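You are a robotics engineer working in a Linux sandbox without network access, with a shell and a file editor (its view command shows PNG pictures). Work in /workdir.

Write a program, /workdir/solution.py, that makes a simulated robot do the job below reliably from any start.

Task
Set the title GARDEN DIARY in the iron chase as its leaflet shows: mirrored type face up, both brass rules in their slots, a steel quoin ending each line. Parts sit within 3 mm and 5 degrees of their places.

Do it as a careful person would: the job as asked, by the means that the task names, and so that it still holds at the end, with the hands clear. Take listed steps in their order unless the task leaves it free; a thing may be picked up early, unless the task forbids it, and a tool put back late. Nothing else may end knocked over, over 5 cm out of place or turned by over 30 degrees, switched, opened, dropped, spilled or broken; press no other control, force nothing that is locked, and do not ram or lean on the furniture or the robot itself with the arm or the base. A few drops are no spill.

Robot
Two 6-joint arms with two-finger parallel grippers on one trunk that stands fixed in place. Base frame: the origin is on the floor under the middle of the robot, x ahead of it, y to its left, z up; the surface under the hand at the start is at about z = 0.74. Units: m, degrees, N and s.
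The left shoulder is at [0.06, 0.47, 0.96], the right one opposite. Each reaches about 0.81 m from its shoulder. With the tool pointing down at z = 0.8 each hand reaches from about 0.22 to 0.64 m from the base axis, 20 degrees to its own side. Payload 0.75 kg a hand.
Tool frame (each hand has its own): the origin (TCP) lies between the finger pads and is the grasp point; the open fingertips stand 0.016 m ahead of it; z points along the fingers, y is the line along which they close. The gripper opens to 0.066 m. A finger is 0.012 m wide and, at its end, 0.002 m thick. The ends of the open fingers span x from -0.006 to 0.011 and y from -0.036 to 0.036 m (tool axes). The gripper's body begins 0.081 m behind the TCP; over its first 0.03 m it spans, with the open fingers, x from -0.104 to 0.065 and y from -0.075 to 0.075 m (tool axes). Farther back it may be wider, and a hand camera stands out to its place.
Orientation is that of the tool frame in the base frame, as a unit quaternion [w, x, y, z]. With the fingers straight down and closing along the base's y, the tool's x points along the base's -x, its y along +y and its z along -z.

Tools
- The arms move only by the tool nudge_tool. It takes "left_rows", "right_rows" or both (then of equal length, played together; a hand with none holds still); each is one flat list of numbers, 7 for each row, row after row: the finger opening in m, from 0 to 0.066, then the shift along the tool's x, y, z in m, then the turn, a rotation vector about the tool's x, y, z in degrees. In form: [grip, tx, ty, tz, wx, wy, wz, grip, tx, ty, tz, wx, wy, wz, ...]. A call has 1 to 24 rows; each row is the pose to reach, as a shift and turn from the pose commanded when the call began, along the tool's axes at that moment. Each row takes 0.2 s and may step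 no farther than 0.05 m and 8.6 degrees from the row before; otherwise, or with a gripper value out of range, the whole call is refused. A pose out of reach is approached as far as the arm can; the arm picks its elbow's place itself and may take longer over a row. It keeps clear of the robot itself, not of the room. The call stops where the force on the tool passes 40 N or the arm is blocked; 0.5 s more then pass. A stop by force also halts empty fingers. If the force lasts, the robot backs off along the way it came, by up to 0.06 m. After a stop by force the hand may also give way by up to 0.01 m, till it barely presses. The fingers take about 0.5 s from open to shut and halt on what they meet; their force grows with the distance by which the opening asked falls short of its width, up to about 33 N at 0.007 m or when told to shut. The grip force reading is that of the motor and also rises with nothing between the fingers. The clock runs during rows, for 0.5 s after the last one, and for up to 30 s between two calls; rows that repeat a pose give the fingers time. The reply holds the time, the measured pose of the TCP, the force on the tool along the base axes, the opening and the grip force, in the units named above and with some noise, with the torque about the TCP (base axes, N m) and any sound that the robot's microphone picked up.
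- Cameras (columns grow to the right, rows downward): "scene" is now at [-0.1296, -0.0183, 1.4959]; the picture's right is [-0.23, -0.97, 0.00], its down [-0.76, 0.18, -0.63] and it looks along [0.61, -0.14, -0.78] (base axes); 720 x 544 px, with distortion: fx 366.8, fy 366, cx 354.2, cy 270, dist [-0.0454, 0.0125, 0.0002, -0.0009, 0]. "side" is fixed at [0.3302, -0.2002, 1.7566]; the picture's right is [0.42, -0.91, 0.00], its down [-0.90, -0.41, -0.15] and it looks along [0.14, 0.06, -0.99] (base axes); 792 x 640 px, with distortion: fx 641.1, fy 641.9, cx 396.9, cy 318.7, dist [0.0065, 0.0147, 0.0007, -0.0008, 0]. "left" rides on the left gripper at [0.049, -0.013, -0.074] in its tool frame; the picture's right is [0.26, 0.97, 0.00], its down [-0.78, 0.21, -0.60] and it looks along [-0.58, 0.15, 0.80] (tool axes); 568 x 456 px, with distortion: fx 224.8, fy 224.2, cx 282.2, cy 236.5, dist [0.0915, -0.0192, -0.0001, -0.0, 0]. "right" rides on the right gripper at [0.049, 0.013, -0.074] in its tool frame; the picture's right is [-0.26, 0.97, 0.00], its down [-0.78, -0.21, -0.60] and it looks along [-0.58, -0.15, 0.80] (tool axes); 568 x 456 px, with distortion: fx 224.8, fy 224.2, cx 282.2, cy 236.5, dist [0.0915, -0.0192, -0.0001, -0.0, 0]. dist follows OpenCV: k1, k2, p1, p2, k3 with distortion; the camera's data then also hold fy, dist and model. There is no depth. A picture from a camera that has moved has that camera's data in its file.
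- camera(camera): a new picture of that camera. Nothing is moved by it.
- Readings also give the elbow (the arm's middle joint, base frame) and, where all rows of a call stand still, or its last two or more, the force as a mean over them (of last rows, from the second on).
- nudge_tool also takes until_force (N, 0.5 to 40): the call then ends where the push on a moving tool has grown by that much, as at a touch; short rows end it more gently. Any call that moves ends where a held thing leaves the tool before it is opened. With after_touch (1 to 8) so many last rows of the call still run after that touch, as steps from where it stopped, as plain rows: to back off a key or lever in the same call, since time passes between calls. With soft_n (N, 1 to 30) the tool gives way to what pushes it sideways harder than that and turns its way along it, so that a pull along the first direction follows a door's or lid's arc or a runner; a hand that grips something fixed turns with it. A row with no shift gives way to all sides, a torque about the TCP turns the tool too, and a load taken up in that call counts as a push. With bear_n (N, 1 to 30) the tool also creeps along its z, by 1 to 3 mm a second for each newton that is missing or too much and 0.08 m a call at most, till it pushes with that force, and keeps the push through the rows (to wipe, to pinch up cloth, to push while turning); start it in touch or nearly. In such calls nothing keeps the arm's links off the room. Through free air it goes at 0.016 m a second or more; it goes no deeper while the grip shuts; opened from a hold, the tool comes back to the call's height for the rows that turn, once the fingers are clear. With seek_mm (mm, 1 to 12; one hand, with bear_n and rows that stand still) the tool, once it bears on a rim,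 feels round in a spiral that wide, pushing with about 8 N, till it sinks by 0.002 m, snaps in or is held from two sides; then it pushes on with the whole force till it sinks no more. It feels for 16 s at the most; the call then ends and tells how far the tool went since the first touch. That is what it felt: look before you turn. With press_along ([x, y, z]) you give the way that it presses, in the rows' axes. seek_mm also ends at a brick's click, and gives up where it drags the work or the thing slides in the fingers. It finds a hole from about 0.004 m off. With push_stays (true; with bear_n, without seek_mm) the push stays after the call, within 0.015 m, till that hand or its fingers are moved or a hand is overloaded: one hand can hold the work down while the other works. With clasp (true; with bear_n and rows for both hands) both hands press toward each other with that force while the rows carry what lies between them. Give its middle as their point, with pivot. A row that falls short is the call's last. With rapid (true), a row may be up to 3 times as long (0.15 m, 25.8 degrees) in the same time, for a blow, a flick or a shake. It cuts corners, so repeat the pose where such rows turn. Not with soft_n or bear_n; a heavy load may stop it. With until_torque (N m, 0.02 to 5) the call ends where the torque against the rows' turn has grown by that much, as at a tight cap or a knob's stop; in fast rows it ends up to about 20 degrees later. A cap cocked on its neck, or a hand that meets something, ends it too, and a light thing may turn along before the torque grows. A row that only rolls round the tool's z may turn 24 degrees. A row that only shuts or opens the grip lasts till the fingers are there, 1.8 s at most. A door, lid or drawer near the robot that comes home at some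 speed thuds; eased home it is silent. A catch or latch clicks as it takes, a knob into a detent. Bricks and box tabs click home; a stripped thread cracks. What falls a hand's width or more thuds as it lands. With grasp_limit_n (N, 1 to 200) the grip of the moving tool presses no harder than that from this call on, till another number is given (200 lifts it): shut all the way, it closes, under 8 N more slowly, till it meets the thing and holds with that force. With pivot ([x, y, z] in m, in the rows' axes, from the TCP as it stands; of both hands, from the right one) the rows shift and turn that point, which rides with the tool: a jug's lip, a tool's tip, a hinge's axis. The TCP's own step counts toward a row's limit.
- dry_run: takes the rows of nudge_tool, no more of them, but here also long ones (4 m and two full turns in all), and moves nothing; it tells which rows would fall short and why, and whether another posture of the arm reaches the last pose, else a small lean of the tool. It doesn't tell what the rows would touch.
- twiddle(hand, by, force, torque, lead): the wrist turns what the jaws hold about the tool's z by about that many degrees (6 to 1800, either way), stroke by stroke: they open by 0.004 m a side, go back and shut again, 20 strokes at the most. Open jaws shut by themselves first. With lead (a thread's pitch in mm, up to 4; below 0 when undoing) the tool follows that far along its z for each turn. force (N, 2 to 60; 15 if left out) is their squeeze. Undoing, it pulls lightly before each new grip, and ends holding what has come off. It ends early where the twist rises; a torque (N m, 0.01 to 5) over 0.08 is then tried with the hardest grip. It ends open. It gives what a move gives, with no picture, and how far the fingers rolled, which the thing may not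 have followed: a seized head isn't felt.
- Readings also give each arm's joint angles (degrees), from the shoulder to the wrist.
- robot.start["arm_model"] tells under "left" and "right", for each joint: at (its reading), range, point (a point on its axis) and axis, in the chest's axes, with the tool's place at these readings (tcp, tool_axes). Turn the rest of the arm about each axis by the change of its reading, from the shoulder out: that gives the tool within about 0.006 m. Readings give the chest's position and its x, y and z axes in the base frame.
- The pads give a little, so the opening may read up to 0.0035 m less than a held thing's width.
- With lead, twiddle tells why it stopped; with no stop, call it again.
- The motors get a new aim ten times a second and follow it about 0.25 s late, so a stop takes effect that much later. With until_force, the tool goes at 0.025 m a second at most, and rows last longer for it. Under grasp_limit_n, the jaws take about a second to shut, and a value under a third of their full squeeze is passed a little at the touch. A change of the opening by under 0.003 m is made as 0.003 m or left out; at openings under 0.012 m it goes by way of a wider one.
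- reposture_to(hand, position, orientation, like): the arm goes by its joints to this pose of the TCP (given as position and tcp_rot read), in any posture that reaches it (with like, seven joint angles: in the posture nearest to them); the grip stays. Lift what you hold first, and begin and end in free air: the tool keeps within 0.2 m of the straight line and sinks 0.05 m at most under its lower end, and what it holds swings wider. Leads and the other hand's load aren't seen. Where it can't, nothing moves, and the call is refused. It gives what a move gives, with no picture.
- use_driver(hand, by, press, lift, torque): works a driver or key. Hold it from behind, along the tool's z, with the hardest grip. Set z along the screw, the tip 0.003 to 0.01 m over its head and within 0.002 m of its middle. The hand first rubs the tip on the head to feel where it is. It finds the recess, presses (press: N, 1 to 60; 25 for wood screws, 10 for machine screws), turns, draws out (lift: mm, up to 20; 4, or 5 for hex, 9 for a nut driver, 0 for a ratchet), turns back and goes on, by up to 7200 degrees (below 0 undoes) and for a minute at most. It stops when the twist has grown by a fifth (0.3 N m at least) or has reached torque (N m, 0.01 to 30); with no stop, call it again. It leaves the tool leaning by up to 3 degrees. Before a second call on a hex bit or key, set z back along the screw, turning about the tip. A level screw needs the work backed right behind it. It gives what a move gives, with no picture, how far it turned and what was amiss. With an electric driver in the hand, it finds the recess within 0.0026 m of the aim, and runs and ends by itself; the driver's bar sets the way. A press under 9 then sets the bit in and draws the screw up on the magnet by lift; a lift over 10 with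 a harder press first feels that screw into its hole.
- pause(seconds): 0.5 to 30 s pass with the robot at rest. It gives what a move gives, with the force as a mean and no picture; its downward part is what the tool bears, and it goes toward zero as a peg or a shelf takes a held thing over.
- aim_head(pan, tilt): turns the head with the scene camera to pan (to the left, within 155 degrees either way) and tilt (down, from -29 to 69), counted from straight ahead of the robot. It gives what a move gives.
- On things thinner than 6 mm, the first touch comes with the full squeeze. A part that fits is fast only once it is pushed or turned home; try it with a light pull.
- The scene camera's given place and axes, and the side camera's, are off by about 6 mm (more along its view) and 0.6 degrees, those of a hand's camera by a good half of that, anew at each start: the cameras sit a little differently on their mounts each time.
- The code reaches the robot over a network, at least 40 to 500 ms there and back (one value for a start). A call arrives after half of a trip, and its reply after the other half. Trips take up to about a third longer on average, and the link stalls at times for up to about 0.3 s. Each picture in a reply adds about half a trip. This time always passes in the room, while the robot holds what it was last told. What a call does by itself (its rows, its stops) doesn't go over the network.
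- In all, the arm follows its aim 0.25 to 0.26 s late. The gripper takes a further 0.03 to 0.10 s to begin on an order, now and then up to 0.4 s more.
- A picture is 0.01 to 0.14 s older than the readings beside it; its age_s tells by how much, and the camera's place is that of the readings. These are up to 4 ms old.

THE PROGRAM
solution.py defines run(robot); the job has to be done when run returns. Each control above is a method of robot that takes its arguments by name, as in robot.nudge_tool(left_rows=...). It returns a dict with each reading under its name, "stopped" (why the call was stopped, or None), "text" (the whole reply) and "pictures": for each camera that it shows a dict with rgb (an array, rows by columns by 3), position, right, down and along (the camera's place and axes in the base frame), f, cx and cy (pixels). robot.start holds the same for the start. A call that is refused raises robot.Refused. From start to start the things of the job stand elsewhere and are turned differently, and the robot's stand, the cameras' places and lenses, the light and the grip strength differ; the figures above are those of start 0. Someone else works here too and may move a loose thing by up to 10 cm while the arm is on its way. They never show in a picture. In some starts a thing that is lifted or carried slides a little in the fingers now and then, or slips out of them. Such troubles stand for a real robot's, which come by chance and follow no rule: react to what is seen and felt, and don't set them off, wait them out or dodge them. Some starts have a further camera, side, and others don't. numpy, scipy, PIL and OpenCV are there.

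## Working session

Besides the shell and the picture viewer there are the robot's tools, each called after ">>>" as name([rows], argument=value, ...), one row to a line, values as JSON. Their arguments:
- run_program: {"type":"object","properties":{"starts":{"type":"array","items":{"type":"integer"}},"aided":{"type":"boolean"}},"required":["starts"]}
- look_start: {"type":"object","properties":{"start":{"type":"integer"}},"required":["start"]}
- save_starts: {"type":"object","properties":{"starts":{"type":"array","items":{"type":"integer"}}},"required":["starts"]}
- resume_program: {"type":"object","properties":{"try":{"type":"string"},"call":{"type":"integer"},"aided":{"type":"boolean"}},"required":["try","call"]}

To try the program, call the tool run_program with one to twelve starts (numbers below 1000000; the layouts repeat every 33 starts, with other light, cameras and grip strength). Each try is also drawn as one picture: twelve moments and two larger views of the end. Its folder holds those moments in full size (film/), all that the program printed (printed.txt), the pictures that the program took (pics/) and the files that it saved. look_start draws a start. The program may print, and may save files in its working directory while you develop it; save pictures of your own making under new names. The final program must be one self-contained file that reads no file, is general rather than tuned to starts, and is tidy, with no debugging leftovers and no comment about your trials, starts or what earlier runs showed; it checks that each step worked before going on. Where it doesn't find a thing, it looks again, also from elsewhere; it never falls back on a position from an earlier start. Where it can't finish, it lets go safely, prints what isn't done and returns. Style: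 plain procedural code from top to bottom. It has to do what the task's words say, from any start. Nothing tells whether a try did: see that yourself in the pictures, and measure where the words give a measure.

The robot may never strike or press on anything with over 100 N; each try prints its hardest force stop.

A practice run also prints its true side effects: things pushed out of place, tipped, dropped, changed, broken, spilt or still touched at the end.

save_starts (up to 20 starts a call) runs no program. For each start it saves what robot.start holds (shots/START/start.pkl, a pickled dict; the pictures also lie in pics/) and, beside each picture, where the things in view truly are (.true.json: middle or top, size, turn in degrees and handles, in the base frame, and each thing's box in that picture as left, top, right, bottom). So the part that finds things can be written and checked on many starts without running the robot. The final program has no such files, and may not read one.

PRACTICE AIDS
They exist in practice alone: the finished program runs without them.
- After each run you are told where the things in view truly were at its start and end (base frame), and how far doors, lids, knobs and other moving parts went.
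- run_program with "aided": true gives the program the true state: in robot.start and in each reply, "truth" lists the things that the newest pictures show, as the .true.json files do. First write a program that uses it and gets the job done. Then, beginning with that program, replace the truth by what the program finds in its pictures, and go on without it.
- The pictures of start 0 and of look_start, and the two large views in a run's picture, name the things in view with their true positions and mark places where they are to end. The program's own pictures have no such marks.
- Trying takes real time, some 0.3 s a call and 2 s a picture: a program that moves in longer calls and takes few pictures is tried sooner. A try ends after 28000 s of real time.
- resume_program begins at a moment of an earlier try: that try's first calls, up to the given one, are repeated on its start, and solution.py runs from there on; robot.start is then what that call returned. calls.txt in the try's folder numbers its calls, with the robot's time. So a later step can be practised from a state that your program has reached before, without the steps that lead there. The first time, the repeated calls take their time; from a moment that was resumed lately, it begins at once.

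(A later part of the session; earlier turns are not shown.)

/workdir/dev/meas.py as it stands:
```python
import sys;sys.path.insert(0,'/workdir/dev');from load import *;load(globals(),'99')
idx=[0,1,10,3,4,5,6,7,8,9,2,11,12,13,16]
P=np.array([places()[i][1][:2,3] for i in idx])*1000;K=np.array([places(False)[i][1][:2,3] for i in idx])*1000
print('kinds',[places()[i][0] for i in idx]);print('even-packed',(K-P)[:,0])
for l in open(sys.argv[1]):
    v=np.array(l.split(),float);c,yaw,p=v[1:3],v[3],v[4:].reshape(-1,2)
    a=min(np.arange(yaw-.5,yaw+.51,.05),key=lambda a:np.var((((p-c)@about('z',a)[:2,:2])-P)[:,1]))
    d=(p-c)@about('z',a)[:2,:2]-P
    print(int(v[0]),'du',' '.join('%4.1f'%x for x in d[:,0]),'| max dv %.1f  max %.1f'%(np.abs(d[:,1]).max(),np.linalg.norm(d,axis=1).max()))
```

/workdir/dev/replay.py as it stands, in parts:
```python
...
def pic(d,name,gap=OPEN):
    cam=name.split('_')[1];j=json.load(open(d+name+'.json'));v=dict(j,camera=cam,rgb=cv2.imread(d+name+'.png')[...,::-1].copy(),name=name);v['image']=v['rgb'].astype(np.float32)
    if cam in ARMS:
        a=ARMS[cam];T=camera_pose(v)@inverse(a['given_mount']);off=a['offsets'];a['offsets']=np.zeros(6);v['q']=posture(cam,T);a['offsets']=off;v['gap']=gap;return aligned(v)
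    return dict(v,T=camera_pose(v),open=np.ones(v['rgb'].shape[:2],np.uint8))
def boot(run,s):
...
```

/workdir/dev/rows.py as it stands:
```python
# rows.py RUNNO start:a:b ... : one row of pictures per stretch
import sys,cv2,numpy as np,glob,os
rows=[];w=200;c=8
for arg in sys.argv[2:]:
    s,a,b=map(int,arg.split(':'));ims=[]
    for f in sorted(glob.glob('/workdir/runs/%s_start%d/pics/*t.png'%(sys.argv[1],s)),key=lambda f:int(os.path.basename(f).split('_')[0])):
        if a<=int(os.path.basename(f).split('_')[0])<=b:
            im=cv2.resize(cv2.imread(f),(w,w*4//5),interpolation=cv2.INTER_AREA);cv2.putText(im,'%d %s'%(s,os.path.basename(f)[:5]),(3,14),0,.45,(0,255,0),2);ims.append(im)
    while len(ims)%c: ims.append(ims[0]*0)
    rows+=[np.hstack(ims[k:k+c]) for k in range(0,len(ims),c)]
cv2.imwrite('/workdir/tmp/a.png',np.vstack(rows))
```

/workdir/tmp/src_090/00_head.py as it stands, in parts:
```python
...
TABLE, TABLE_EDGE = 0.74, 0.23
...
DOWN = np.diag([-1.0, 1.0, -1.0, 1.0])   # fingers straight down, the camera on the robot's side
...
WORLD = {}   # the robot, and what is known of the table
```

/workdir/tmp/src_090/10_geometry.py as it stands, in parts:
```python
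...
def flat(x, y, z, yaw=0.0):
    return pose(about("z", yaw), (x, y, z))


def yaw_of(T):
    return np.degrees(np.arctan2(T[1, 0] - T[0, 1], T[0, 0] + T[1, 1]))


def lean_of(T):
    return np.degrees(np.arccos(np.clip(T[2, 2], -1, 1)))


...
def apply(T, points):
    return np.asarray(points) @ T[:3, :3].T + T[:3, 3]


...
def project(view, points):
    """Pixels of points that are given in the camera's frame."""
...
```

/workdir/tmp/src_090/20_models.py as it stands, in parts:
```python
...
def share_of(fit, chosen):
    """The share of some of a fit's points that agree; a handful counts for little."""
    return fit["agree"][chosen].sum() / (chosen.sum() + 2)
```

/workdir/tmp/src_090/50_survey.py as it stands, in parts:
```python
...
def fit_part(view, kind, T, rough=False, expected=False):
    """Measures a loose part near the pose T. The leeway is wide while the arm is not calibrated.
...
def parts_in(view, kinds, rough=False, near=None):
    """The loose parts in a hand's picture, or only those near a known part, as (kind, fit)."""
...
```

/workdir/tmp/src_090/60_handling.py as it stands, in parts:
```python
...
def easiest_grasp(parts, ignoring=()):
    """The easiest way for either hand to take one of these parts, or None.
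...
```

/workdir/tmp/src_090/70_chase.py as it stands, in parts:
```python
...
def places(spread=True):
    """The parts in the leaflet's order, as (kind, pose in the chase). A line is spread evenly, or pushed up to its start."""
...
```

>>> run_program(starts=[531,532,533,534,535,536,537,538,539,540,541,542])

```text
start 531: the program ran to its end; ended at 1004 s after 506 calls; force stops 0; side effects: none; picture: runs/090_start531/film.png
truly, at the start (base frame, m): iron chase middle [0.652, -0.099, 0.748], turned -7.0 degrees; letter g type middle [0.494, 0.134, 0.756], turned -94.0 degrees; letter a type middle [0.573, -0.295, 0.756], turned -120.0 degrees; letter r type middle [0.563, 0.08, 0.756], turned -96.0 degrees; letter d type middle [0.613, -0.372, 0.756], turned -109.0 degrees; letter e type middle [0.426, 0.187, 0.756], turned -86.0 degrees; letter n type middle [0.489, -0.316, 0.756], turned -115.0 degrees; leaf ornament middle [0.467, -0.366, 0.756], turned -121.0 degrees; letter d type middle [0.427, 0.079, 0.756], turned -90.0 degrees; letter i type middle [0.635, -0.323, 0.756], turned -110.0 degrees; letter a type middle [0.494, 0.188, 0.756], turned -88.0 degrees; letter r type middle [0.529, -0.394, 0.756], turned -116.0 degrees; letter y type middle [0.426, 0.133, 0.756], turned -89.0 degrees; leaf ornament middle [0.551, -0.344, 0.756], turned -116.0 degrees; brass rule middle [0.529, -0.448, 0.756], turned -24.0 degrees; steel quoin middle [0.495, 0.08, 0.755], turned -93.0 degrees
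truly, at the end (base frame, m): iron chase middle [0.358, -0.11, 0.748], turned -15.0 degrees; letter g type middle [0.432, -0.102, 0.758], turned -15.0 degrees; letter a type middle [0.407, -0.095, 0.758], turned -15.0 degrees; letter r type middle [0.342, -0.135, 0.758], turned -15.0 degrees; letter d type middle [0.363, -0.083, 0.758], turned -15.0 degrees; letter e type middle [0.343, -0.078, 0.758], turned -15.0 degrees; letter n type middle [0.319, -0.072, 0.758], turned -15.0 degrees; leaf ornament middle [0.421, -0.156, 0.758], turned -15.0 degrees; letter d type middle [0.402, -0.15, 0.758], turned -15.0 degrees; letter i type middle [0.385, -0.146, 0.758], turned -15.0 degrees; letter a type middle [0.365, -0.141, 0.758], turned -15.0 degrees; letter r type middle [0.384, -0.089, 0.758], turned -15.0 degrees; letter y type middle [0.32, -0.128, 0.758], turned -16.0 degrees; leaf ornament middle [0.301, -0.123, 0.758], turned -16.0 degrees; brass rule middle [0.374, -0.05, 0.758], turned -15.0 degrees; steel quoin middle [0.282, -0.118, 0.757], turned -16.0 degrees
All parts are set.

start 532: the program ran to its end; ended at 977 s after 460 calls; force stops 0; side effects: none; picture: runs/090_start532/film.png
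truly, at the start (base frame, m): iron chase middle [0.503, -0.157, 0.748], turned -1.0 degrees; letter g type middle [0.463, 0.116, 0.756], turned -99.0 degrees; letter a type middle [0.469, -0.33, 0.756], turned -106.0 degrees; letter r type middle [0.526, 0.056, 0.756], turned -101.0 degrees; letter d type middle [0.526, -0.394, 0.756], turned -94.0 degrees; letter e type middle [0.4, 0.175, 0.756], turned -91.0 degrees; letter n type middle [0.392, -0.371, 0.756], turned -101.0 degrees; leaf ornament middle [0.383, -0.424, 0.756], turned -107.0 degrees; letter d type middle [0.391, 0.068, 0.756], turned -95.0 degrees; letter i type middle [0.536, -0.341, 0.756], turned -96.0 degrees; letter a type middle [0.467, 0.17, 0.756], turned -93.0 degrees; letter r type middle [0.45, -0.436, 0.756], turned -102.0 degrees; letter y type middle [0.395, 0.121, 0.756], turned -95.0 degrees; leaf ornament middle [0.459, -0.383, 0.756], turned -102.0 degrees; brass rule middle [0.463, -0.489, 0.756], turned -10.0 degrees; steel quoin middle [0.459, 0.062, 0.755], turned -99.0 degrees
truly, at the end (base frame, m): iron chase middle [0.429, -0.184, 0.748], turned -4.0 degrees; letter g type middle [0.501, -0.161, 0.758], turned -4.0 degrees; letter a type middle [0.475, -0.159, 0.758], turned -4.0 degrees; letter r type middle [0.419, -0.21, 0.758], turned -4.0 degrees; letter d type middle [0.43, -0.157, 0.758], turned -4.0 degrees; letter e type middle [0.409, -0.155, 0.758], turned -4.0 degrees; letter n type middle [0.386, -0.154, 0.758], turned -4.0 degrees; leaf ornament middle [0.501, -0.216, 0.758], turned -4.0 degrees; letter d type middle [0.481, -0.215, 0.758], turned -4.0 degrees; letter i type middle [0.463, -0.213, 0.758], turned -4.0 degrees; letter a type middle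 [0.443, -0.212, 0.758], turned -4.0 degrees; letter r type middle [0.451, -0.158, 0.758], turned -4.0 degrees; letter y type middle [0.395, -0.209, 0.758], turned -4.0 degrees; leaf ornament middle [0.376, -0.207, 0.758], turned -4.0 degrees; brass rule middle [0.434, -0.121, 0.758], turned -4.0 degrees; steel quoin middle [0.357, -0.206, 0.757], turned -4.0 degrees
All parts are set.

start 533: the program ran to its end; ended at 993 s after 486 calls; force stops 0; side effects: none; picture: runs/090_start533/film.png
truly, at the start (base frame, m): iron chase middle [0.521, -0.163, 0.748], turned -91.0 degrees; letter g type middle [0.447, 0.08, 0.756], turned -76.0 degrees; letter a type middle [0.393, -0.344, 0.756], turned -88.0 degrees; letter r type middle [0.529, 0.051, 0.756], turned -78.0 degrees; letter d type middle [0.467, -0.389, 0.756], turned -77.0 degrees; letter e type middle [0.365, 0.109, 0.756], turned -67.0 degrees; letter n type middle [0.333, -0.406, 0.756], turned -84.0 degrees; leaf ornament middle [0.339, -0.46, 0.756], turned -89.0 degrees; letter d type middle [0.4, 0.007, 0.756], turned -71.0 degrees; letter i type middle [0.461, -0.336, 0.756], turned -78.0 degrees; letter a type middle [0.429, 0.131, 0.756], turned -69.0 degrees; letter r type middle [0.407, -0.451, 0.756], turned -84.0 degrees; letter y type middle [0.383, 0.058, 0.756], turned -71.0 degrees; leaf ornament middle [0.4, -0.398, 0.756], turned -84.0 degrees; brass rule middle [0.435, -0.498, 0.756], turned 7.0 degrees; steel quoin middle [0.465, 0.029, 0.755], turned -75.0 degrees
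truly, at the end (base frame, m): iron chase middle [0.447, -0.196, 0.748], turned -94.0 degrees; letter g type middle [0.47, -0.268, 0.758], turned -94.0 degrees; letter a type middle [0.471, -0.242, 0.758], turned -94.0 degrees; letter r type middle [0.42, -0.186, 0.758], turned -94.0 degrees; letter d type middle [0.474, -0.196, 0.758], turned -94.0 degrees; letter e type middle [0.476, -0.176, 0.758], turned -94.0 degrees; letter n type middle [0.477, -0.151, 0.758], turned -94.0 degrees; leaf ornament middle [0.415, -0.268, 0.758], turned -94.0 degrees; letter d type middle [0.416, -0.248, 0.758], turned -94.0 degrees; letter i type middle [0.417, -0.23, 0.758], turned -94.0 degrees; letter a type middle [0.419, -0.21, 0.758], turned -94.0 degrees; letter r type middle [0.473, -0.218, 0.758], turned -94.0 degrees; letter y type middle [0.422, -0.162, 0.758], turned -94.0 degrees; leaf ornament middle [0.423, -0.143, 0.758], turned -94.0 degrees; brass rule middle [0.509, -0.2, 0.758], turned 86.0 degrees; steel quoin middle [0.424, -0.123, 0.757], turned -94.0 degrees
All parts are set.

start 534: the program ran to its end; ended at 1224 s after 482 calls; force stops 0; side effects: none; picture: runs/090_start534/film.png
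truly, at the start (base frame, m): iron chase middle [0.533, -0.087, 0.748], turned -91.0 degrees; letter g type middle [0.45, 0.123, 0.756], turned -91.0 degrees; letter a type middle [0.53, -0.303, 0.756], turned -99.0 degrees; letter r type middle [0.521, 0.074, 0.756], turned -93.0 degrees; letter d type middle [0.595, -0.361, 0.756], turned -88.0 degrees; letter e type middle [0.378, 0.173, 0.756], turned -83.0 degrees; letter n type middle [0.459, -0.353, 0.756], turned -94.0 degrees; leaf ornament middle [0.456, -0.407, 0.756], turned -100.0 degrees; letter d type middle [0.385, 0.065, 0.756], turned -87.0 degrees; letter i type middle [0.598, -0.307, 0.756], turned -89.0 degrees; letter a type middle [0.446, 0.177, 0.756], turned -85.0 degrees; letter r type middle [0.524, -0.411, 0.756], turned -95.0 degrees; letter y type middle [0.382, 0.119, 0.756], turned -86.0 degrees; leaf ornament middle [0.527, -0.357, 0.756], turned -95.0 degrees; brass rule middle [0.543, -0.462, 0.756], turned -3.0 degrees; steel quoin middle [0.453, 0.069, 0.755], turned -91.0 degrees
truly, at the end (base frame, m): iron chase middle [0.406, -0.145, 0.748], turned -95.0 degrees; letter g type middle [0.427, -0.218, 0.758], turned -95.0 degrees; letter a type middle [0.429, -0.192, 0.758], turned -95.0 degrees; letter r type middle [0.379, -0.134, 0.758], turned -95.0 degrees; letter d type middle [0.433, -0.147, 0.758], turned -95.0 degrees; letter e type middle [0.435, -0.126, 0.758], turned -95.0 degrees; letter n type middle [0.437, -0.101, 0.758], turned -95.0 degrees; leaf ornament middle [0.372, -0.216, 0.758], turned -95.0 degrees; letter d type middle [0.374, -0.196, 0.758], turned -95.0 degrees; letter i type middle [0.375, -0.178, 0.758], turned -95.0 degrees; letter a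 type middle [0.377, -0.158, 0.758], turned -95.0 degrees; letter r type middle [0.431, -0.168, 0.758], turned -95.0 degrees; letter y type middle [0.381, -0.111, 0.758], turned -96.0 degrees; leaf ornament middle [0.383, -0.091, 0.758], turned -96.0 degrees; brass rule middle [0.468, -0.151, 0.758], turned -95.0 degrees; steel quoin middle [0.385, -0.072, 0.757], turned -95.0 degrees
All parts are set.

start 535: the program ran to its end; ended at 1180 s after 521 calls; force stops 0; side effects: none; picture: runs/090_start535/film.png
truly, at the start (base frame, m): iron chase middle [0.489, -0.098, 0.748], turned -96.0 degrees; letter g type middle [0.522, 0.148, 0.756], turned -104.0 degrees; letter a type middle [0.456, -0.285, 0.756], turned -112.0 degrees; letter r type middle [0.58, 0.083, 0.756], turned -106.0 degrees; letter d type middle [0.505, -0.356, 0.756], turned -101.0 degrees; letter e type middle [0.464, 0.212, 0.756], turned -96.0 degrees; letter n type middle [0.375, -0.318, 0.756], turned -108.0 degrees; leaf ornament middle [0.36, -0.369, 0.756], turned -113.0 degrees; letter d type middle [0.446, 0.106, 0.756], turned -100.0 degrees; letter i type middle [0.521, -0.304, 0.756], turned -102.0 degrees; letter a type middle [0.531, 0.201, 0.756], turned -98.0 degrees; letter r type middle [0.425, -0.389, 0.756], turned -108.0 degrees; letter y type middle [0.455, 0.159, 0.756], turned -100.0 degrees; leaf ornament middle [0.44, -0.337, 0.756], turned -108.0 degrees; brass rule middle [0.432, -0.443, 0.756], turned -16.0 degrees; steel quoin middle [0.513, 0.094, 0.755], turned -104.0 degrees
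truly, at the end (base frame, m): iron chase middle [0.35, -0.111, 0.748], turned -97.0 degrees; letter g type middle [0.369, -0.184, 0.758], turned -97.0 degrees; letter a type middle [0.372, -0.158, 0.758], turned -97.0 degrees; letter r type middle [0.325, -0.099, 0.758], turned -97.0 degrees; letter d type middle [0.378, -0.113, 0.758], turned -97.0 degrees; letter e type middle [0.38, -0.093, 0.758], turned -97.0 degrees; letter n type middle [0.383, -0.068, 0.758], turned -98.0 degrees; leaf ornament middle [0.314, -0.181, 0.758], turned -97.0 degrees; letter d type middle [0.317, -0.161, 0.758], turned -97.0 degrees; letter i type middle [0.319, -0.143, 0.758], turned -97.0 degrees; letter a type middle [0.322, -0.123, 0.758], turned -97.0 degrees; letter r type middle [0.375, -0.135, 0.758], turned -97.0 degrees; letter y type middle [0.328, -0.076, 0.758], turned -97.0 degrees; leaf ornament middle [0.33, -0.056, 0.758], turned -97.0 degrees; brass rule middle [0.413, -0.119, 0.758], turned -97.0 degrees; steel quoin middle [0.333, -0.037, 0.757], turned -97.0 degrees
All parts are set.

start 536: the program ran to its end; ended at 1365 s after 519 calls; force stops 0; side effects: none; picture: runs/090_start536/film.png
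truly, at the start (base frame, m): iron chase middle [0.399, -0.153, 0.748], turned -179.0 degrees; letter g type middle [0.445, 0.104, 0.756], turned -96.0 degrees; letter a type middle [0.393, -0.381, 0.756], turned -71.0 degrees; letter r type middle [0.512, 0.049, 0.756], turned -98.0 degrees; letter d type middle [0.477, -0.401, 0.756], turned -60.0 degrees; letter e type middle [0.379, 0.16, 0.756], turned -88.0 degrees; letter n type middle [0.354, -0.458, 0.756], turned -66.0 degrees; leaf ornament middle [0.376, -0.507, 0.756], turned -72.0 degrees; letter d type middle [0.376, 0.052, 0.756], turned -92.0 degrees; letter i type middle [0.455, -0.352, 0.756], turned -61.0 degrees; letter a type middle [0.447, 0.158, 0.756], turned -90.0 degrees; letter r type middle [0.438, -0.479, 0.756], turned -67.0 degrees; letter y type middle [0.377, 0.106, 0.756], turned -91.0 degrees; leaf ornament middle [0.415, -0.43, 0.756], turned -67.0 degrees; brass rule middle [0.479, -0.515, 0.756], turned 25.0 degrees; steel quoin middle [0.444, 0.05, 0.755], turned -96.0 degrees
truly, at the end (base frame, m): iron chase middle [0.398, -0.153, 0.748], turned -180.0 degrees; letter g type middle [0.328, -0.181, 0.758], turned -180.0 degrees; letter a type middle [0.354, -0.181, 0.758], turned -180.0 degrees; letter r type middle [0.406, -0.126, 0.758], turned -180.0 degrees; letter d type middle [0.4, -0.181, 0.758], turned -180.0 degrees; letter e type middle [0.42, -0.18, 0.758], turned -180.0 degrees; letter n type middle [0.445, -0.18, 0.758], turned -179.0 degrees; leaf ornament middle [0.324, -0.126, 0.758], turned -180.0 degrees; letter d type middle [0.344, -0.126, 0.758], turned -180.0 degrees; letter i type middle [0.362, -0.126, 0.758], turned -180.0 degrees; letter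 a type middle [0.383, -0.126, 0.758], turned -180.0 degrees; letter r type middle [0.378, -0.181, 0.758], turned -180.0 degrees; letter y type middle [0.43, -0.126, 0.758], turned -180.0 degrees; leaf ornament middle [0.449, -0.126, 0.758], turned -180.0 degrees; brass rule middle [0.399, -0.216, 0.758], turned 0.0 degrees; steel quoin middle [0.469, -0.126, 0.757], turned -180.0 degrees
All parts are set.

start 537: the program ran to its end; ended at 1061 s after 476 calls; force stops 0; side effects: none; picture: runs/090_start537/film.png
truly, at the start (base frame, m): iron chase middle [0.482, -0.147, 0.748], turned -95.0 degrees; letter g type middle [0.477, 0.11, 0.756], turned -97.0 degrees; letter a type middle [0.456, -0.345, 0.756], turned -112.0 degrees; letter r type middle [0.543, 0.054, 0.756], turned -99.0 degrees; letter d type middle [0.506, -0.416, 0.756], turned -101.0 degrees; letter e type middle [0.411, 0.167, 0.756], turned -88.0 degrees; letter n type middle [0.376, -0.377, 0.756], turned -108.0 degrees; leaf ornament middle [0.36, -0.429, 0.756], turned -113.0 degrees; letter d type middle [0.407, 0.059, 0.756], turned -92.0 degrees; letter i type middle [0.522, -0.364, 0.756], turned -102.0 degrees; letter a type middle [0.479, 0.164, 0.756], turned -90.0 degrees; letter r type middle [0.426, -0.448, 0.756], turned -108.0 degrees; letter y type middle [0.409, 0.113, 0.756], turned -92.0 degrees; leaf ornament middle [0.441, -0.397, 0.756], turned -108.0 degrees; brass rule middle [0.433, -0.503, 0.756], turned -16.0 degrees; steel quoin middle [0.475, 0.056, 0.755], turned -96.0 degrees
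truly, at the end (base frame, m): iron chase middle [0.434, -0.177, 0.748], turned -99.0 degrees; letter g type middle [0.45, -0.25, 0.758], turned -99.0 degrees; letter a type middle [0.454, -0.224, 0.758], turned -99.0 degrees; letter r type middle [0.408, -0.164, 0.758], turned -99.0 degrees; letter d type middle [0.461, -0.179, 0.758], turned -99.0 degrees; letter e type middle [0.464, -0.159, 0.758], turned -99.0 degrees; letter n type middle [0.468, -0.134, 0.758], turned -99.0 degrees; leaf ornament middle [0.396, -0.245, 0.758], turned -99.0 degrees; letter d type middle [0.399, -0.226, 0.758], turned -99.0 degrees; letter i type middle [0.401, -0.208, 0.758], turned -99.0 degrees; letter a type middle [0.404, -0.188, 0.758], turned -99.0 degrees; letter r type middle [0.458, -0.201, 0.758], turned -99.0 degrees; letter y type middle [0.412, -0.141, 0.758], turned -99.0 degrees; leaf ornament middle [0.415, -0.122, 0.758], turned -99.0 degrees; brass rule middle [0.496, -0.185, 0.758], turned -99.0 degrees; steel quoin middle [0.417, -0.102, 0.757], turned -99.0 degrees
All parts are set.

start 538: the program ran to its end; ended at 1213 s after 483 calls; force stops 0; side effects: none; picture: runs/090_start538/film.png
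truly, at the start (base frame, m): iron chase middle [0.529, -0.101, 0.748], turned -82.0 degrees; letter g type middle [0.574, 0.155, 0.756], turned -96.0 degrees; letter a type middle [0.467, -0.285, 0.756], turned -109.0 degrees; letter r type middle [0.64, 0.1, 0.756], turned -98.0 degrees; letter d type middle [0.521, -0.353, 0.756], turned -97.0 degrees; letter e type middle [0.507, 0.211, 0.756], turned -88.0 degrees; letter n type middle [0.388, -0.322, 0.756], turned -104.0 degrees; leaf ornament middle [0.376, -0.375, 0.756], turned -110.0 degrees; letter d type middle [0.505, 0.103, 0.756], turned -92.0 degrees; letter i type middle [0.533, -0.3, 0.756], turned -99.0 degrees; letter a type middle [0.575, 0.209, 0.756], turned -90.0 degrees; letter r type middle [0.442, -0.39, 0.756], turned -105.0 degrees; letter y type middle [0.506, 0.157, 0.756], turned -91.0 degrees; leaf ornament middle [0.454, -0.338, 0.756], turned -105.0 degrees; brass rule middle [0.452, -0.444, 0.756], turned -13.0 degrees; steel quoin middle [0.572, 0.101, 0.755], turned -96.0 degrees
truly, at the end (base frame, m): iron chase middle [0.367, -0.121, 0.748], turned -86.0 degrees; letter g type middle [0.399, -0.189, 0.758], turned -86.0 degrees; letter a type middle [0.398, -0.163, 0.758], turned -86.0 degrees; letter r type middle [0.34, -0.114, 0.758], turned -86.0 degrees; letter d type middle [0.395, -0.118, 0.758], turned -86.0 degrees; letter e type middle [0.393, -0.097, 0.758], turned -86.0 degrees; letter n type middle [0.392, -0.072, 0.758], turned -86.0 degrees; leaf ornament middle [0.345, -0.196, 0.758], turned -86.0 degrees; letter d type middle [0.344, -0.176, 0.758], turned -86.0 degrees; letter i type middle [0.343, -0.158, 0.758], turned -86.0 degrees; letter a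 type middle [0.341, -0.138, 0.758], turned -86.0 degrees; letter r type middle [0.396, -0.139, 0.758], turned -86.0 degrees; letter y type middle [0.338, -0.09, 0.758], turned -86.0 degrees; leaf ornament middle [0.337, -0.071, 0.758], turned -86.0 degrees; brass rule middle [0.43, -0.116, 0.758], turned -86.0 degrees; steel quoin middle [0.336, -0.051, 0.757], turned -86.0 degrees
All parts are set.

start 539: the program ran to its end; ended at 1256 s after 550 calls; force stops 0; side effects: none; picture: runs/090_start539/film.png
truly, at the start (base frame, m): iron chase middle [0.386, -0.103, 0.748], turned -169.0 degrees; letter g type middle [0.509, 0.141, 0.756], turned -97.0 degrees; letter a type middle [0.457, -0.291, 0.756], turned -85.0 degrees; letter r type middle [0.575, 0.085, 0.756], turned -99.0 degrees; letter d type middle [0.534, -0.332, 0.756], turned -74.0 degrees; letter e type middle [0.443, 0.198, 0.756], turned -88.0 degrees; letter n type middle [0.4, -0.357, 0.756], turned -81.0 degrees; leaf ornament middle [0.41, -0.41, 0.756], turned -86.0 degrees; letter d type middle [0.439, 0.09, 0.756], turned -92.0 degrees; letter i type middle [0.524, -0.279, 0.756], turned -75.0 degrees; letter a type middle [0.511, 0.195, 0.756], turned -90.0 degrees; letter r type middle [0.477, -0.398, 0.756], turned -81.0 degrees; letter y type middle [0.441, 0.144, 0.756], turned -92.0 degrees; leaf ornament middle [0.467, -0.344, 0.756], turned -81.0 degrees; brass rule middle [0.507, -0.443, 0.756], turned 10.0 degrees; steel quoin middle [0.507, 0.088, 0.755], turned -96.0 degrees
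truly, at the end (base frame, m): iron chase middle [0.386, -0.103, 0.748], turned -169.0 degrees; letter g type middle [0.322, -0.143, 0.758], turned -169.0 degrees; letter a type middle [0.347, -0.138, 0.758], turned -169.0 degrees; letter r type middle [0.389, -0.075, 0.758], turned -169.0 degrees; letter d type middle [0.392, -0.13, 0.758], turned -169.0 degrees; letter e type middle [0.412, -0.126, 0.758], turned -169.0 degrees; letter n type middle [0.437, -0.122, 0.758], turned -169.0 degrees; leaf ornament middle [0.308, -0.09, 0.758], turned -169.0 degrees; letter d type middle [0.328, -0.086, 0.758], turned -169.0 degrees; letter i type middle [0.346, -0.083, 0.758], turned -169.0 degrees; letter a type middle [0.366, -0.079, 0.758], turned -169.0 degrees; letter r type middle [0.371, -0.134, 0.758], turned -169.0 degrees; letter y type middle [0.412, -0.071, 0.758], turned -169.0 degrees; leaf ornament middle [0.431, -0.067, 0.758], turned -169.0 degrees; brass rule middle [0.397, -0.165, 0.758], turned 11.0 degrees; steel quoin middle [0.451, -0.063, 0.757], turned -169.0 degrees
All parts are set.

start 540: the program ran to its end; ended at 1215 s after 531 calls; force stops 0; side effects: none; picture: runs/090_start540/film.png
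truly, at the start (base frame, m): iron chase middle [0.579, -0.147, 0.748], turned 160.0 degrees; letter g type middle [0.516, 0.113, 0.756], turned -109.0 degrees; letter a type middle [0.534, -0.342, 0.756], turned -101.0 degrees; letter r type middle [0.569, 0.045, 0.756], turned -111.0 degrees; letter d type middle [0.597, -0.401, 0.756], turned -89.0 degrees; letter e type middle [0.463, 0.182, 0.756], turned -100.0 degrees; letter n type middle [0.462, -0.39, 0.756], turned -96.0 degrees; leaf ornament middle [0.457, -0.444, 0.756], turned -101.0 degrees; letter d type middle [0.437, 0.077, 0.756], turned -104.0 degrees; letter i type middle [0.602, -0.347, 0.756], turned -90.0 degrees; letter a type middle [0.529, 0.166, 0.756], turned -102.0 degrees; letter r type middle [0.525, -0.449, 0.756], turned -96.0 degrees; letter y type middle [0.45, 0.13, 0.756], turned -104.0 degrees; leaf ornament middle [0.53, -0.395, 0.756], turned -96.0 degrees; brass rule middle [0.543, -0.501, 0.756], turned -5.0 degrees; steel quoin middle [0.503, 0.061, 0.755], turned -108.0 degrees
truly, at the end (base frame, m): iron chase middle [0.429, -0.173, 0.748], turned 157.0 degrees; letter g type middle [0.354, -0.171, 0.758], turned 157.0 degrees; letter a type middle [0.378, -0.181, 0.758], turned 157.0 degrees; letter r type middle [0.447, -0.151, 0.758], turned 157.0 degrees; letter d type middle [0.419, -0.199, 0.758], turned 157.0 degrees; letter e type middle [0.438, -0.207, 0.758], turned 157.0 degrees; letter n type middle [0.461, -0.216, 0.758], turned 157.0 degrees; leaf ornament middle [0.372, -0.119, 0.758], turned 157.0 degrees; letter d type middle [0.39, -0.127, 0.758], turned 157.0 degrees; letter i type middle [0.407, -0.134, 0.758], turned 157.0 degrees; letter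 a type middle [0.425, -0.142, 0.758], turned 157.0 degrees; letter r type middle [0.399, -0.19, 0.758], turned 157.0 degrees; letter y type middle [0.468, -0.16, 0.758], turned 157.0 degrees; leaf ornament middle [0.486, -0.168, 0.758], turned 157.0 degrees; brass rule middle [0.405, -0.231, 0.758], turned 157.0 degrees; steel quoin middle [0.505, -0.176, 0.757], turned 157.0 degrees
All parts are set.

start 541: the program ran to its end; ended at 1088 s after 503 calls; force stops 0; side effects: none; picture: runs/090_start541/film.png
truly, at the start (base frame, m): iron chase middle [0.588, -0.143, 0.748], turned 92.0 degrees; letter g type middle [0.458, 0.07, 0.756], turned -95.0 degrees; letter a type middle [0.406, -0.352, 0.756], turned -77.0 degrees; letter r type middle [0.526, 0.015, 0.756], turned -97.0 degrees; letter d type middle [0.488, -0.381, 0.756], turned -65.0 degrees; letter e type middle [0.391, 0.125, 0.756], turned -87.0 degrees; letter n type middle [0.359, -0.425, 0.756], turned -72.0 degrees; leaf ornament middle [0.377, -0.476, 0.756], turned -78.0 degrees; letter d type middle [0.39, 0.017, 0.756], turned -91.0 degrees; letter i type middle [0.47, -0.329, 0.756], turned -67.0 degrees; letter a type middle [0.459, 0.124, 0.756], turned -89.0 degrees; letter r type middle [0.441, -0.454, 0.756], turned -73.0 degrees; letter y type middle [0.39, 0.071, 0.756], turned -91.0 degrees; leaf ornament middle [0.423, -0.403, 0.756], turned -73.0 degrees; brass rule middle [0.478, -0.494, 0.756], turned 19.0 degrees; steel quoin middle [0.458, 0.016, 0.755], turned -95.0 degrees
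truly, at the end (base frame, m): iron chase middle [0.401, -0.155, 0.748], turned 88.0 degrees; letter g type middle [0.377, -0.084, 0.758], turned 88.0 degrees; letter a type middle [0.376, -0.11, 0.758], turned 88.0 degrees; letter r type middle [0.428, -0.165, 0.758], turned 88.0 degrees; letter d type middle [0.374, -0.155, 0.758], turned 88.0 degrees; letter e type middle [0.373, -0.176, 0.758], turned 88.0 degrees; letter n type middle [0.372, -0.198, 0.758], turned 88.0 degrees; leaf ornament middle [0.431, -0.083, 0.758], turned 88.0 degrees; letter d type middle [0.431, -0.103, 0.758], turned 88.0 degrees; letter i type middle [0.43, -0.121, 0.758], turned 88.0 degrees; letter a type middle [0.429, -0.141, 0.758], turned 88.0 degrees; letter r type middle [0.375, -0.134, 0.758], turned 88.0 degrees; letter y type middle [0.427, -0.187, 0.758], turned 88.0 degrees; leaf ornament middle [0.426, -0.208, 0.758], turned 87.0 degrees; brass rule middle [0.339, -0.152, 0.758], turned -92.0 degrees; steel quoin middle [0.425, -0.227, 0.757], turned 87.0 degrees
All parts are set.

start 542: the program ran to its end; ended at 1322 s after 541 calls; force stops 0; side effects: none; picture: runs/090_start542/film.png
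truly, at the start (base frame, m): iron chase middle [0.533, -0.137, 0.748], turned -177.0 degrees; letter g type middle [0.515, 0.102, 0.756], turned -99.0 degrees; letter a type middle [0.521, -0.358, 0.756], turned -113.0 degrees; letter r type middle [0.579, 0.042, 0.756], turned -101.0 degrees; letter d type middle [0.57, -0.43, 0.756], turned -102.0 degrees; letter e type middle [0.452, 0.161, 0.756], turned -91.0 degrees; letter n type middle [0.44, -0.389, 0.756], turned -109.0 degrees; leaf ornament middle [0.424, -0.441, 0.756], turned -114.0 degrees; letter d type middle [0.443, 0.054, 0.756], turned -95.0 degrees; letter i type middle [0.586, -0.378, 0.756], turned -103.0 degrees; letter a type middle [0.52, 0.156, 0.756], turned -93.0 degrees; letter r type middle [0.489, -0.461, 0.756], turned -109.0 degrees; letter y type middle [0.448, 0.108, 0.756], turned -95.0 degrees; leaf ornament middle [0.505, -0.41, 0.756], turned -109.0 degrees; brass rule middle [0.495, -0.516, 0.756], turned -17.0 degrees; steel quoin middle [0.511, 0.048, 0.755], turned -99.0 degrees
truly, at the end (base frame, m): iron chase middle [0.441, -0.183, 0.748], turned -179.0 degrees; letter g type middle [0.371, -0.212, 0.758], turned -179.0 degrees; letter a type middle [0.397, -0.211, 0.758], turned -179.0 degrees; letter r type middle [0.579, 0.042, 0.756], turned -101.0 degrees; letter d type middle [0.443, -0.211, 0.758], turned -179.0 degrees; letter e type middle [0.463, -0.21, 0.758], turned -179.0 degrees; letter n type middle [0.487, -0.209, 0.758], turned -179.0 degrees; leaf ornament middle [0.367, -0.157, 0.758], turned -179.0 degrees; letter d type middle [0.387, -0.157, 0.758], turned -179.0 degrees; letter i type middle [0.405, -0.156, 0.758], turned -179.0 degrees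; letter a type middle [0.201, 0.003, 0.752], turned -180.0 degrees; letter r type middle [0.421, -0.211, 0.758], turned -179.0 degrees; letter y type middle [0.448, 0.108, 0.756], turned -95.0 degrees; leaf ornament middle [0.505, -0.41, 0.756], turned -109.0 degrees; brass rule middle [0.495, -0.516, 0.756], turned -17.0 degrees; steel quoin middle [0.511, 0.048, 0.755], turned -99.0 degrees
Stopped before the last check: no A could be taken
Not set, or not seen seated: A (part 10), R (part 11), Y (part 12), leaf (part 13), rule (part 14), rule (part 15), quoin (part 16), quoin (part 17)
```

```bash
cd /workdir && export OPENBLAS_NUM_THREADS=1 && cat > tmp/end090.txt <<'E'
531 358 -110 -15 432 -102 407 -95 342 -135 363 -83 343 -78 319 -72 421 -156 402 -150 385 -146 365 -141 384 -89 320 -128 301 -123 374 -50 282 -118
532 429 -184 -4 501 -161 475 -159 419 -210 430 -157 409 -155 386 -154 501 -216 481 -215 463 -213 443 -212 451 -158 395 -209 376 -207 434 -121 357 -206
533 447 -196 -94 470 -268 471 -242 420 -186 474 -196 476 -176 477 -151 415 -268 416 -248 417 -230 419 -210 473 -218 422 -162 423 -143 509 -200 424 -123
534 406 -145 -95 427 -218 429 -192 379 -134 433 -147 435 -126 437 -101 372 -216 374 -196 375 -178 377 -158 431 -168 381 -111 383 -91 468 -151 385 -72
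535 350 -111 -97 369 -184 372 -158 325 -99 378 -113 380 -93 383 -68 314 -181 317 -161 319 -143 322 -123 375 -135 328 -76 330 -56 413 -119 333 -37
536 398 -153 -180 328 -181 354 -181 406 -126 400 -181 420 -180 445 -180 324 -126 344 -126 362 -126 383 -126 378 -181 430 -126 449 -126 399 -216 469 -126
537 434 -177 -99 450 -250 454 -224 408 -164 461 -179 464 -159 468 -134 396 -245 399 -226 401 -208 404 -188 458 -201 412 -141 415 -122 496 -185 417 -102
538 367 -121 -86 399 -189 398 -163 340 -114 395 -118 393 -97 392 -72 345 -196 344 -176 343 -158 341 -138 396 -139 338 -90 337 -71 430 -116 336 -51
539 386 -103 -169 322 -143 347 -138 389 -75 392 -130 412 -126 437 -122 308 -90 328 -86 346 -83 366 -79 371 -134 412 -71 431 -67 397 -165 451 -63
540 429 -173 157 354 -171 378 -181 447 -151 419 -199 438 -207 461 -216 372 -119 390 -127 407 -134 425 -142 399 -190 468 -160 486 -168 405 -231 505 -176
541 401 -155 88 377 -84 376 -110 428 -165 374 -155 373 -176 372 -198 431 -83 431 -103 430 -121 429 -141 375 -134 427 -187 426 -208 339 -152 425 -227
E
python dev/meas.py tmp/end090.txt; ls runs/090_start542/pics/*.png | xargs -n1 basename | sort -n | cut -c1-5 | tr '\n' ' ' | cut -c270-; python dev/rows.py 090 542:262:400
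```

```text
kinds ['G', 'A', 'R', 'D', 'E', 'N', 'leaf', 'D', 'I', 'A', 'R', 'Y', 'leaf', 'rule', 'quoin']
even-packed [0.36 0.73 1.83 1.45 1.81 2.18 0.37 0.73 1.1  1.47 1.09 2.2  2.57 0.   2.93]
531 du -0.1  0.3  1.1  0.5  0.8 -1.3 -0.3  0.1  0.9  0.9  0.6 -0.8 -0.9 -0.2 -0.7 | max dv 0.9  max 1.6
532 du  0.9  1.1  1.9  1.9  1.8  1.3  0.9  1.1  1.3  1.9  1.1 -1.1 -0.6  0.8  0.3 | max dv 0.9  max 2.0
533 du  1.0  1.3  1.8  1.0  1.9 -0.6  0.8  1.1  1.3  1.8  1.2 -1.2 -0.6  0.0 -0.8 | max dv 0.5  max 1.9
534 du  1.4  1.7  1.5  2.3  2.2 -0.3  0.6  0.8  1.1  1.5  1.6 -0.5 -1.0  0.5 -0.2 | max dv 0.5  max 2.3
535 du  0.6  0.7  1.4  1.1  2.0 -0.6  0.9  1.0  1.1  1.5  1.6 -0.8 -1.2 -0.1 -0.6 | max dv 1.2  max 2.0
536 du  0.6  0.9  2.0  0.8  1.7 -0.7  0.8  1.1  1.4  0.9  1.0 -0.9 -0.3 -0.8 -0.4 | max dv 0.6  max 2.1
537 du  0.3  0.3  1.2  0.6  1.3 -1.4 -0.2  0.9  1.1  1.4  1.0 -1.1 -0.7 -1.5 -0.9 | max dv 0.7  max 1.5
538 du  0.5  0.8  1.4  1.5  1.4 -1.1  0.3  0.6  0.8  1.3  0.7 -1.6 -1.0 -1.0 -1.2 | max dv 1.1  max 1.7
539 du  0.8  1.6  2.0  1.7  2.3 -0.5  1.2  1.1  1.1  1.3  1.3 -0.2 -0.0  0.5 -0.6 | max dv 0.7  max 2.3
540 du  0.3  0.6  2.2  1.7  2.0 -0.1  0.5  1.1  1.0  1.9  1.9  0.4  0.3 -0.7 -0.5 | max dv 0.5  max 2.2
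541 du  0.4  0.7  1.3  1.5  1.5  2.0  0.1  0.4  0.7  1.2  0.8  0.3 -1.1  0.3 -0.3 | max dv 0.6  max 2.0
 228_r 233_r 244_r 250_r 256_r 261_r 269_r 278_r 282_l 296_r 298_r 300_r 302_r 307_l 311_r 313_r 318_l 322_r 324_r 328_l 333_r 335_r 339_l 343_r 345_r 350_l 354_r 356_r 360_l 365_r 367_r 371_l 375_r 377_r 382_l 386_r 388_r 392_l 397_r 399_r 403_l 407_r 409_r 414_l 418_r 420_r 424_l 428_r 430_r 435_l 439_r 441_r 445_l 449_r 451_r 456_l 460_r 462_r 466_l 470_r 472_r 477_l 481_r 483_r 487_l 491_r 493_r 498_l 502_r 504_r 508_l 512_r 514_r 519_l 523_r 525_r 529_l 533_r 535_r 539_l 544_r 546_r 550_l 554_r 556_r 560_l 564_r 566_r 571_l 575_r 577_r 581_l 585_r 587_r 591_l 
```

View /workdir/tmp/a.png

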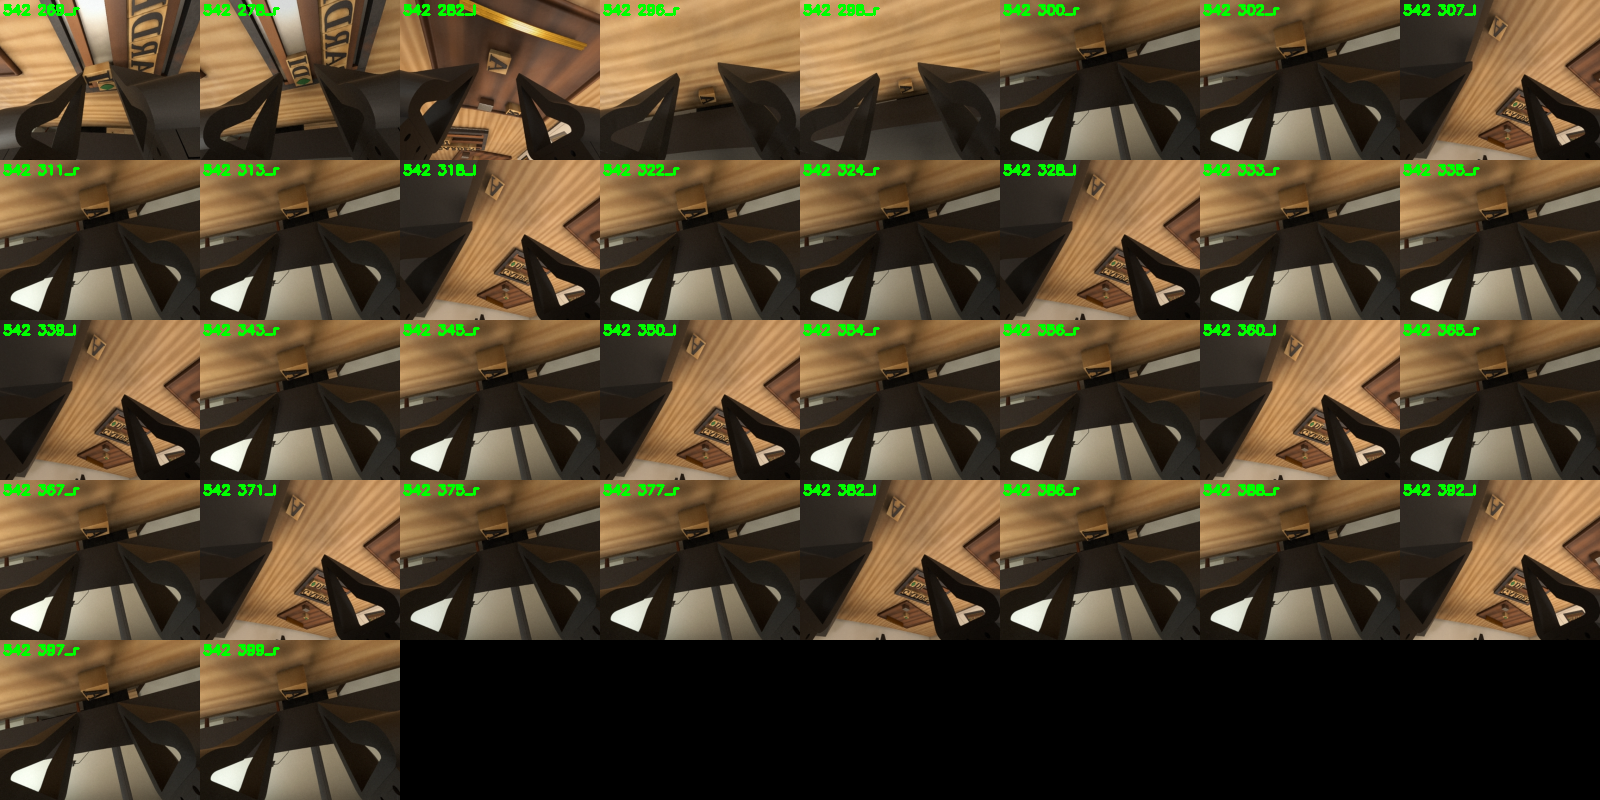

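>>> save_starts(starts=[542])

```text
shots/542: start.pkl, pics/000_scene.true.json, pics/000_right.true.json, pics/000_left.true.json, pics/000_side.true.json
```

```bash
cd /workdir && export OPENBLAS_NUM_THREADS=1 && sed -n '161,192p;241,290p' src/50_survey.py; sed -n '/^def look_for_missing/,/^def [a-z]*/p' src/85_strays.py; cat > tmp/c6.py <<'E'
import sys;exec(open('/workdir/dev/replay.py').read())
np.set_printoptions(precision=1,suppress=True,linewidth=200)
d,names,S=boot('090',542);WORLD['chase']=flat(.441,-.183,TABLE,-179);WORLD['set']={i:places(False)[i][1] for i in range(9)}
for n in ('296_right','298_right','307_left'):
    v=pic(d,n,0.05)
    for k,f in parts_in(v,['A']):
        T=v['T']@f['T'];print(n,T[:3,3]*1000,round(yaw_of(T)),f['share'],f['count'])
        if 'right' in n: part=dict(kind='A',T=T)
g=easiest_grasp([part]);print(g['hand'],lean_of(g['T']),yaw_of(g['T']@DOWN),g['opening'])
ims=[]
for n in ('300_right','302_right','311_right'):
    v=pic(d,n,g['opening']);f=fit_part(v,'A',flat(*part['T'][:2,3],TABLE,yaw_of(part['T'])));T=v['T']@f['T']
    print(n,'cam',v['T'][:3,3]*1000,T[:3,3]*1000,round(yaw_of(T)),f['share'],share_of(f,f['points'][:,2]>0.0218),f['count'])
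    im=cv2.resize(v['rgb'][...,::-1],None,fx=2,fy=2,interpolation=cv2.INTER_CUBIC)
    for p,a in zip(project(v,apply(f['T'],f['points'])),f['agree']): cv2.circle(im,tuple(int(round((x+.5)*2-.5)) for x in p),1,(0,255,0) if a else (0,0,255),-1)
    ims.append(im[100:450,300:750])
cv2.imwrite('/workdir/tmp/a.png',np.hstack(ims))
E
python tmp/c6.py
```

```text
def note_parts_in(view, sought=None):
    """Notes the parts in a picture, with care about plain blocks, which grain and glare can mimic.

    None is noted beyond the left tray, where other work lies, nor a wooden one where close looks have twice shown none.
    A faintly seen quoin is dropped once enough others are known."""
    border = apply(WORLD["trays"]["left"], outline(np.array(TRAY) / 2))[:, 1].max() + 0.03
    for kind, fit in parts_in(view, kinds_with(sought)):
        T = upright(view["T"] @ fit["T"])
        foreign = (kind in QUOINS or kind in TUMBLED) and T[1, 3] > border
        refuted = kind in TUMBLED and sum(p["kind"] == kind and apart(p["T"], T) < 0.01 for p in WORLD["missed"]) >= 2
        if not (foreign or refuted):
            note_part(kind, T, fit["merit"])
    for surplus in sorted(known("quoin"), key=lambda part: -part["merit"])[unset("quoin"):]:
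        if surplus["merit"] < 40:
            forget(surplus)


def viewpoint(hand, point, yaw, lean=0.0, distance=0.2):
    """A reachable pose from which the hand's camera sees a point clear of the fingers, or None."""
    bearing = from_shoulder(hand, point)[1]
    sight = ARMS[hand]["mount"] @ shift(0, -0.55 * distance, 0.835 * distance)
    for more in (0, 10, 20, 30, 40):
        rotation = (spin("z", bearing) @ spin("y", -lean - more) @ spin("z", yaw - bearing) @ DOWN)[:3, :3]
        T = pose(rotation, np.asarray(point) - rotation @ sight[:3, 3])
        T[2, 3] = max(T[2, 3], 0.82 + 0.001 * abs(lean + more))
        if T[0, 3] < 0.62 and reachable(hand, T, 2):
            return T
    return None


def survey(hand):
    """Looks at the hand's tray from several sides and calibrates the arm on the letters there. Returns the pictures."""
def search(kind, wanted, near, radius=1.0):
    """Looks over the table, outward from a point, till so many loose parts of a kind are known."""
    spots = [(near[0], near[1], yaw) for yaw in (0, 90, -90)]
    spots += [(x, y, yaw) for yaw in (0, 70) for x in np.arange(0.26, 0.75, 0.12) for y in np.arange(-0.6, 0.4, 0.15)]
    for x, y, yaw in sorted(spots, key=lambda s: np.hypot(s[0] - near[0], s[1] - near[1]) + 0.3 * (s[2] == 70)):
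        if len(known(kind)) >= wanted:
            return
        hand = min(HANDS, key=lambda hand: from_shoulder(hand, (x, y))[0])
        T = viewpoint(hand, (x, y, TABLE + 0.023), from_shoulder(hand, (x, y))[1] + yaw)
        if np.hypot(x - near[0], y - near[1]) < radius and T is not None and travel(hand, T, OPEN):
            note_parts_in(look(hand), kind)
def look_for_missing(kind, hand):
    """If fewer parts of a kind are known than are still to be set, looks for them round a hand and then on the chase."""
    near = tool_pose(hand)[:3, 3]
    for _ in range(4):
        search(kind, unset(kind), near, 0.25)
        if len(known(kind)) >= unset(kind) or not within(WORLD["chase"], OUTER, near, 0.12) or not clear_chase(kind):
            return
        near = tool_pose("right")[:3, 3]
296_right [215.   -4.3 737.6] 179 0.6529680365296804 143
298_right [215.3  -4.3 737.3] 179 0.6186046511627907 133
307_left [199.3   2.9 740.4] -179 0.9776536312849162 175
right 179.92678814142926 178.7194027795332 0.05
300_right cam [308.8 -22.9 817. ] [215.4  -5.2 738.4] 178 0.5833333333333334 0.6770833333333334 119
302_right cam [306.1 -21.  816.1] [215.5  -5.5 738.6] 178 0.5714285714285714 0.65625 116
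311_right cam [311.  -18.  816.2] [215.2  -5.6 738.4] 178 0.6069651741293532 0.71875 122
```

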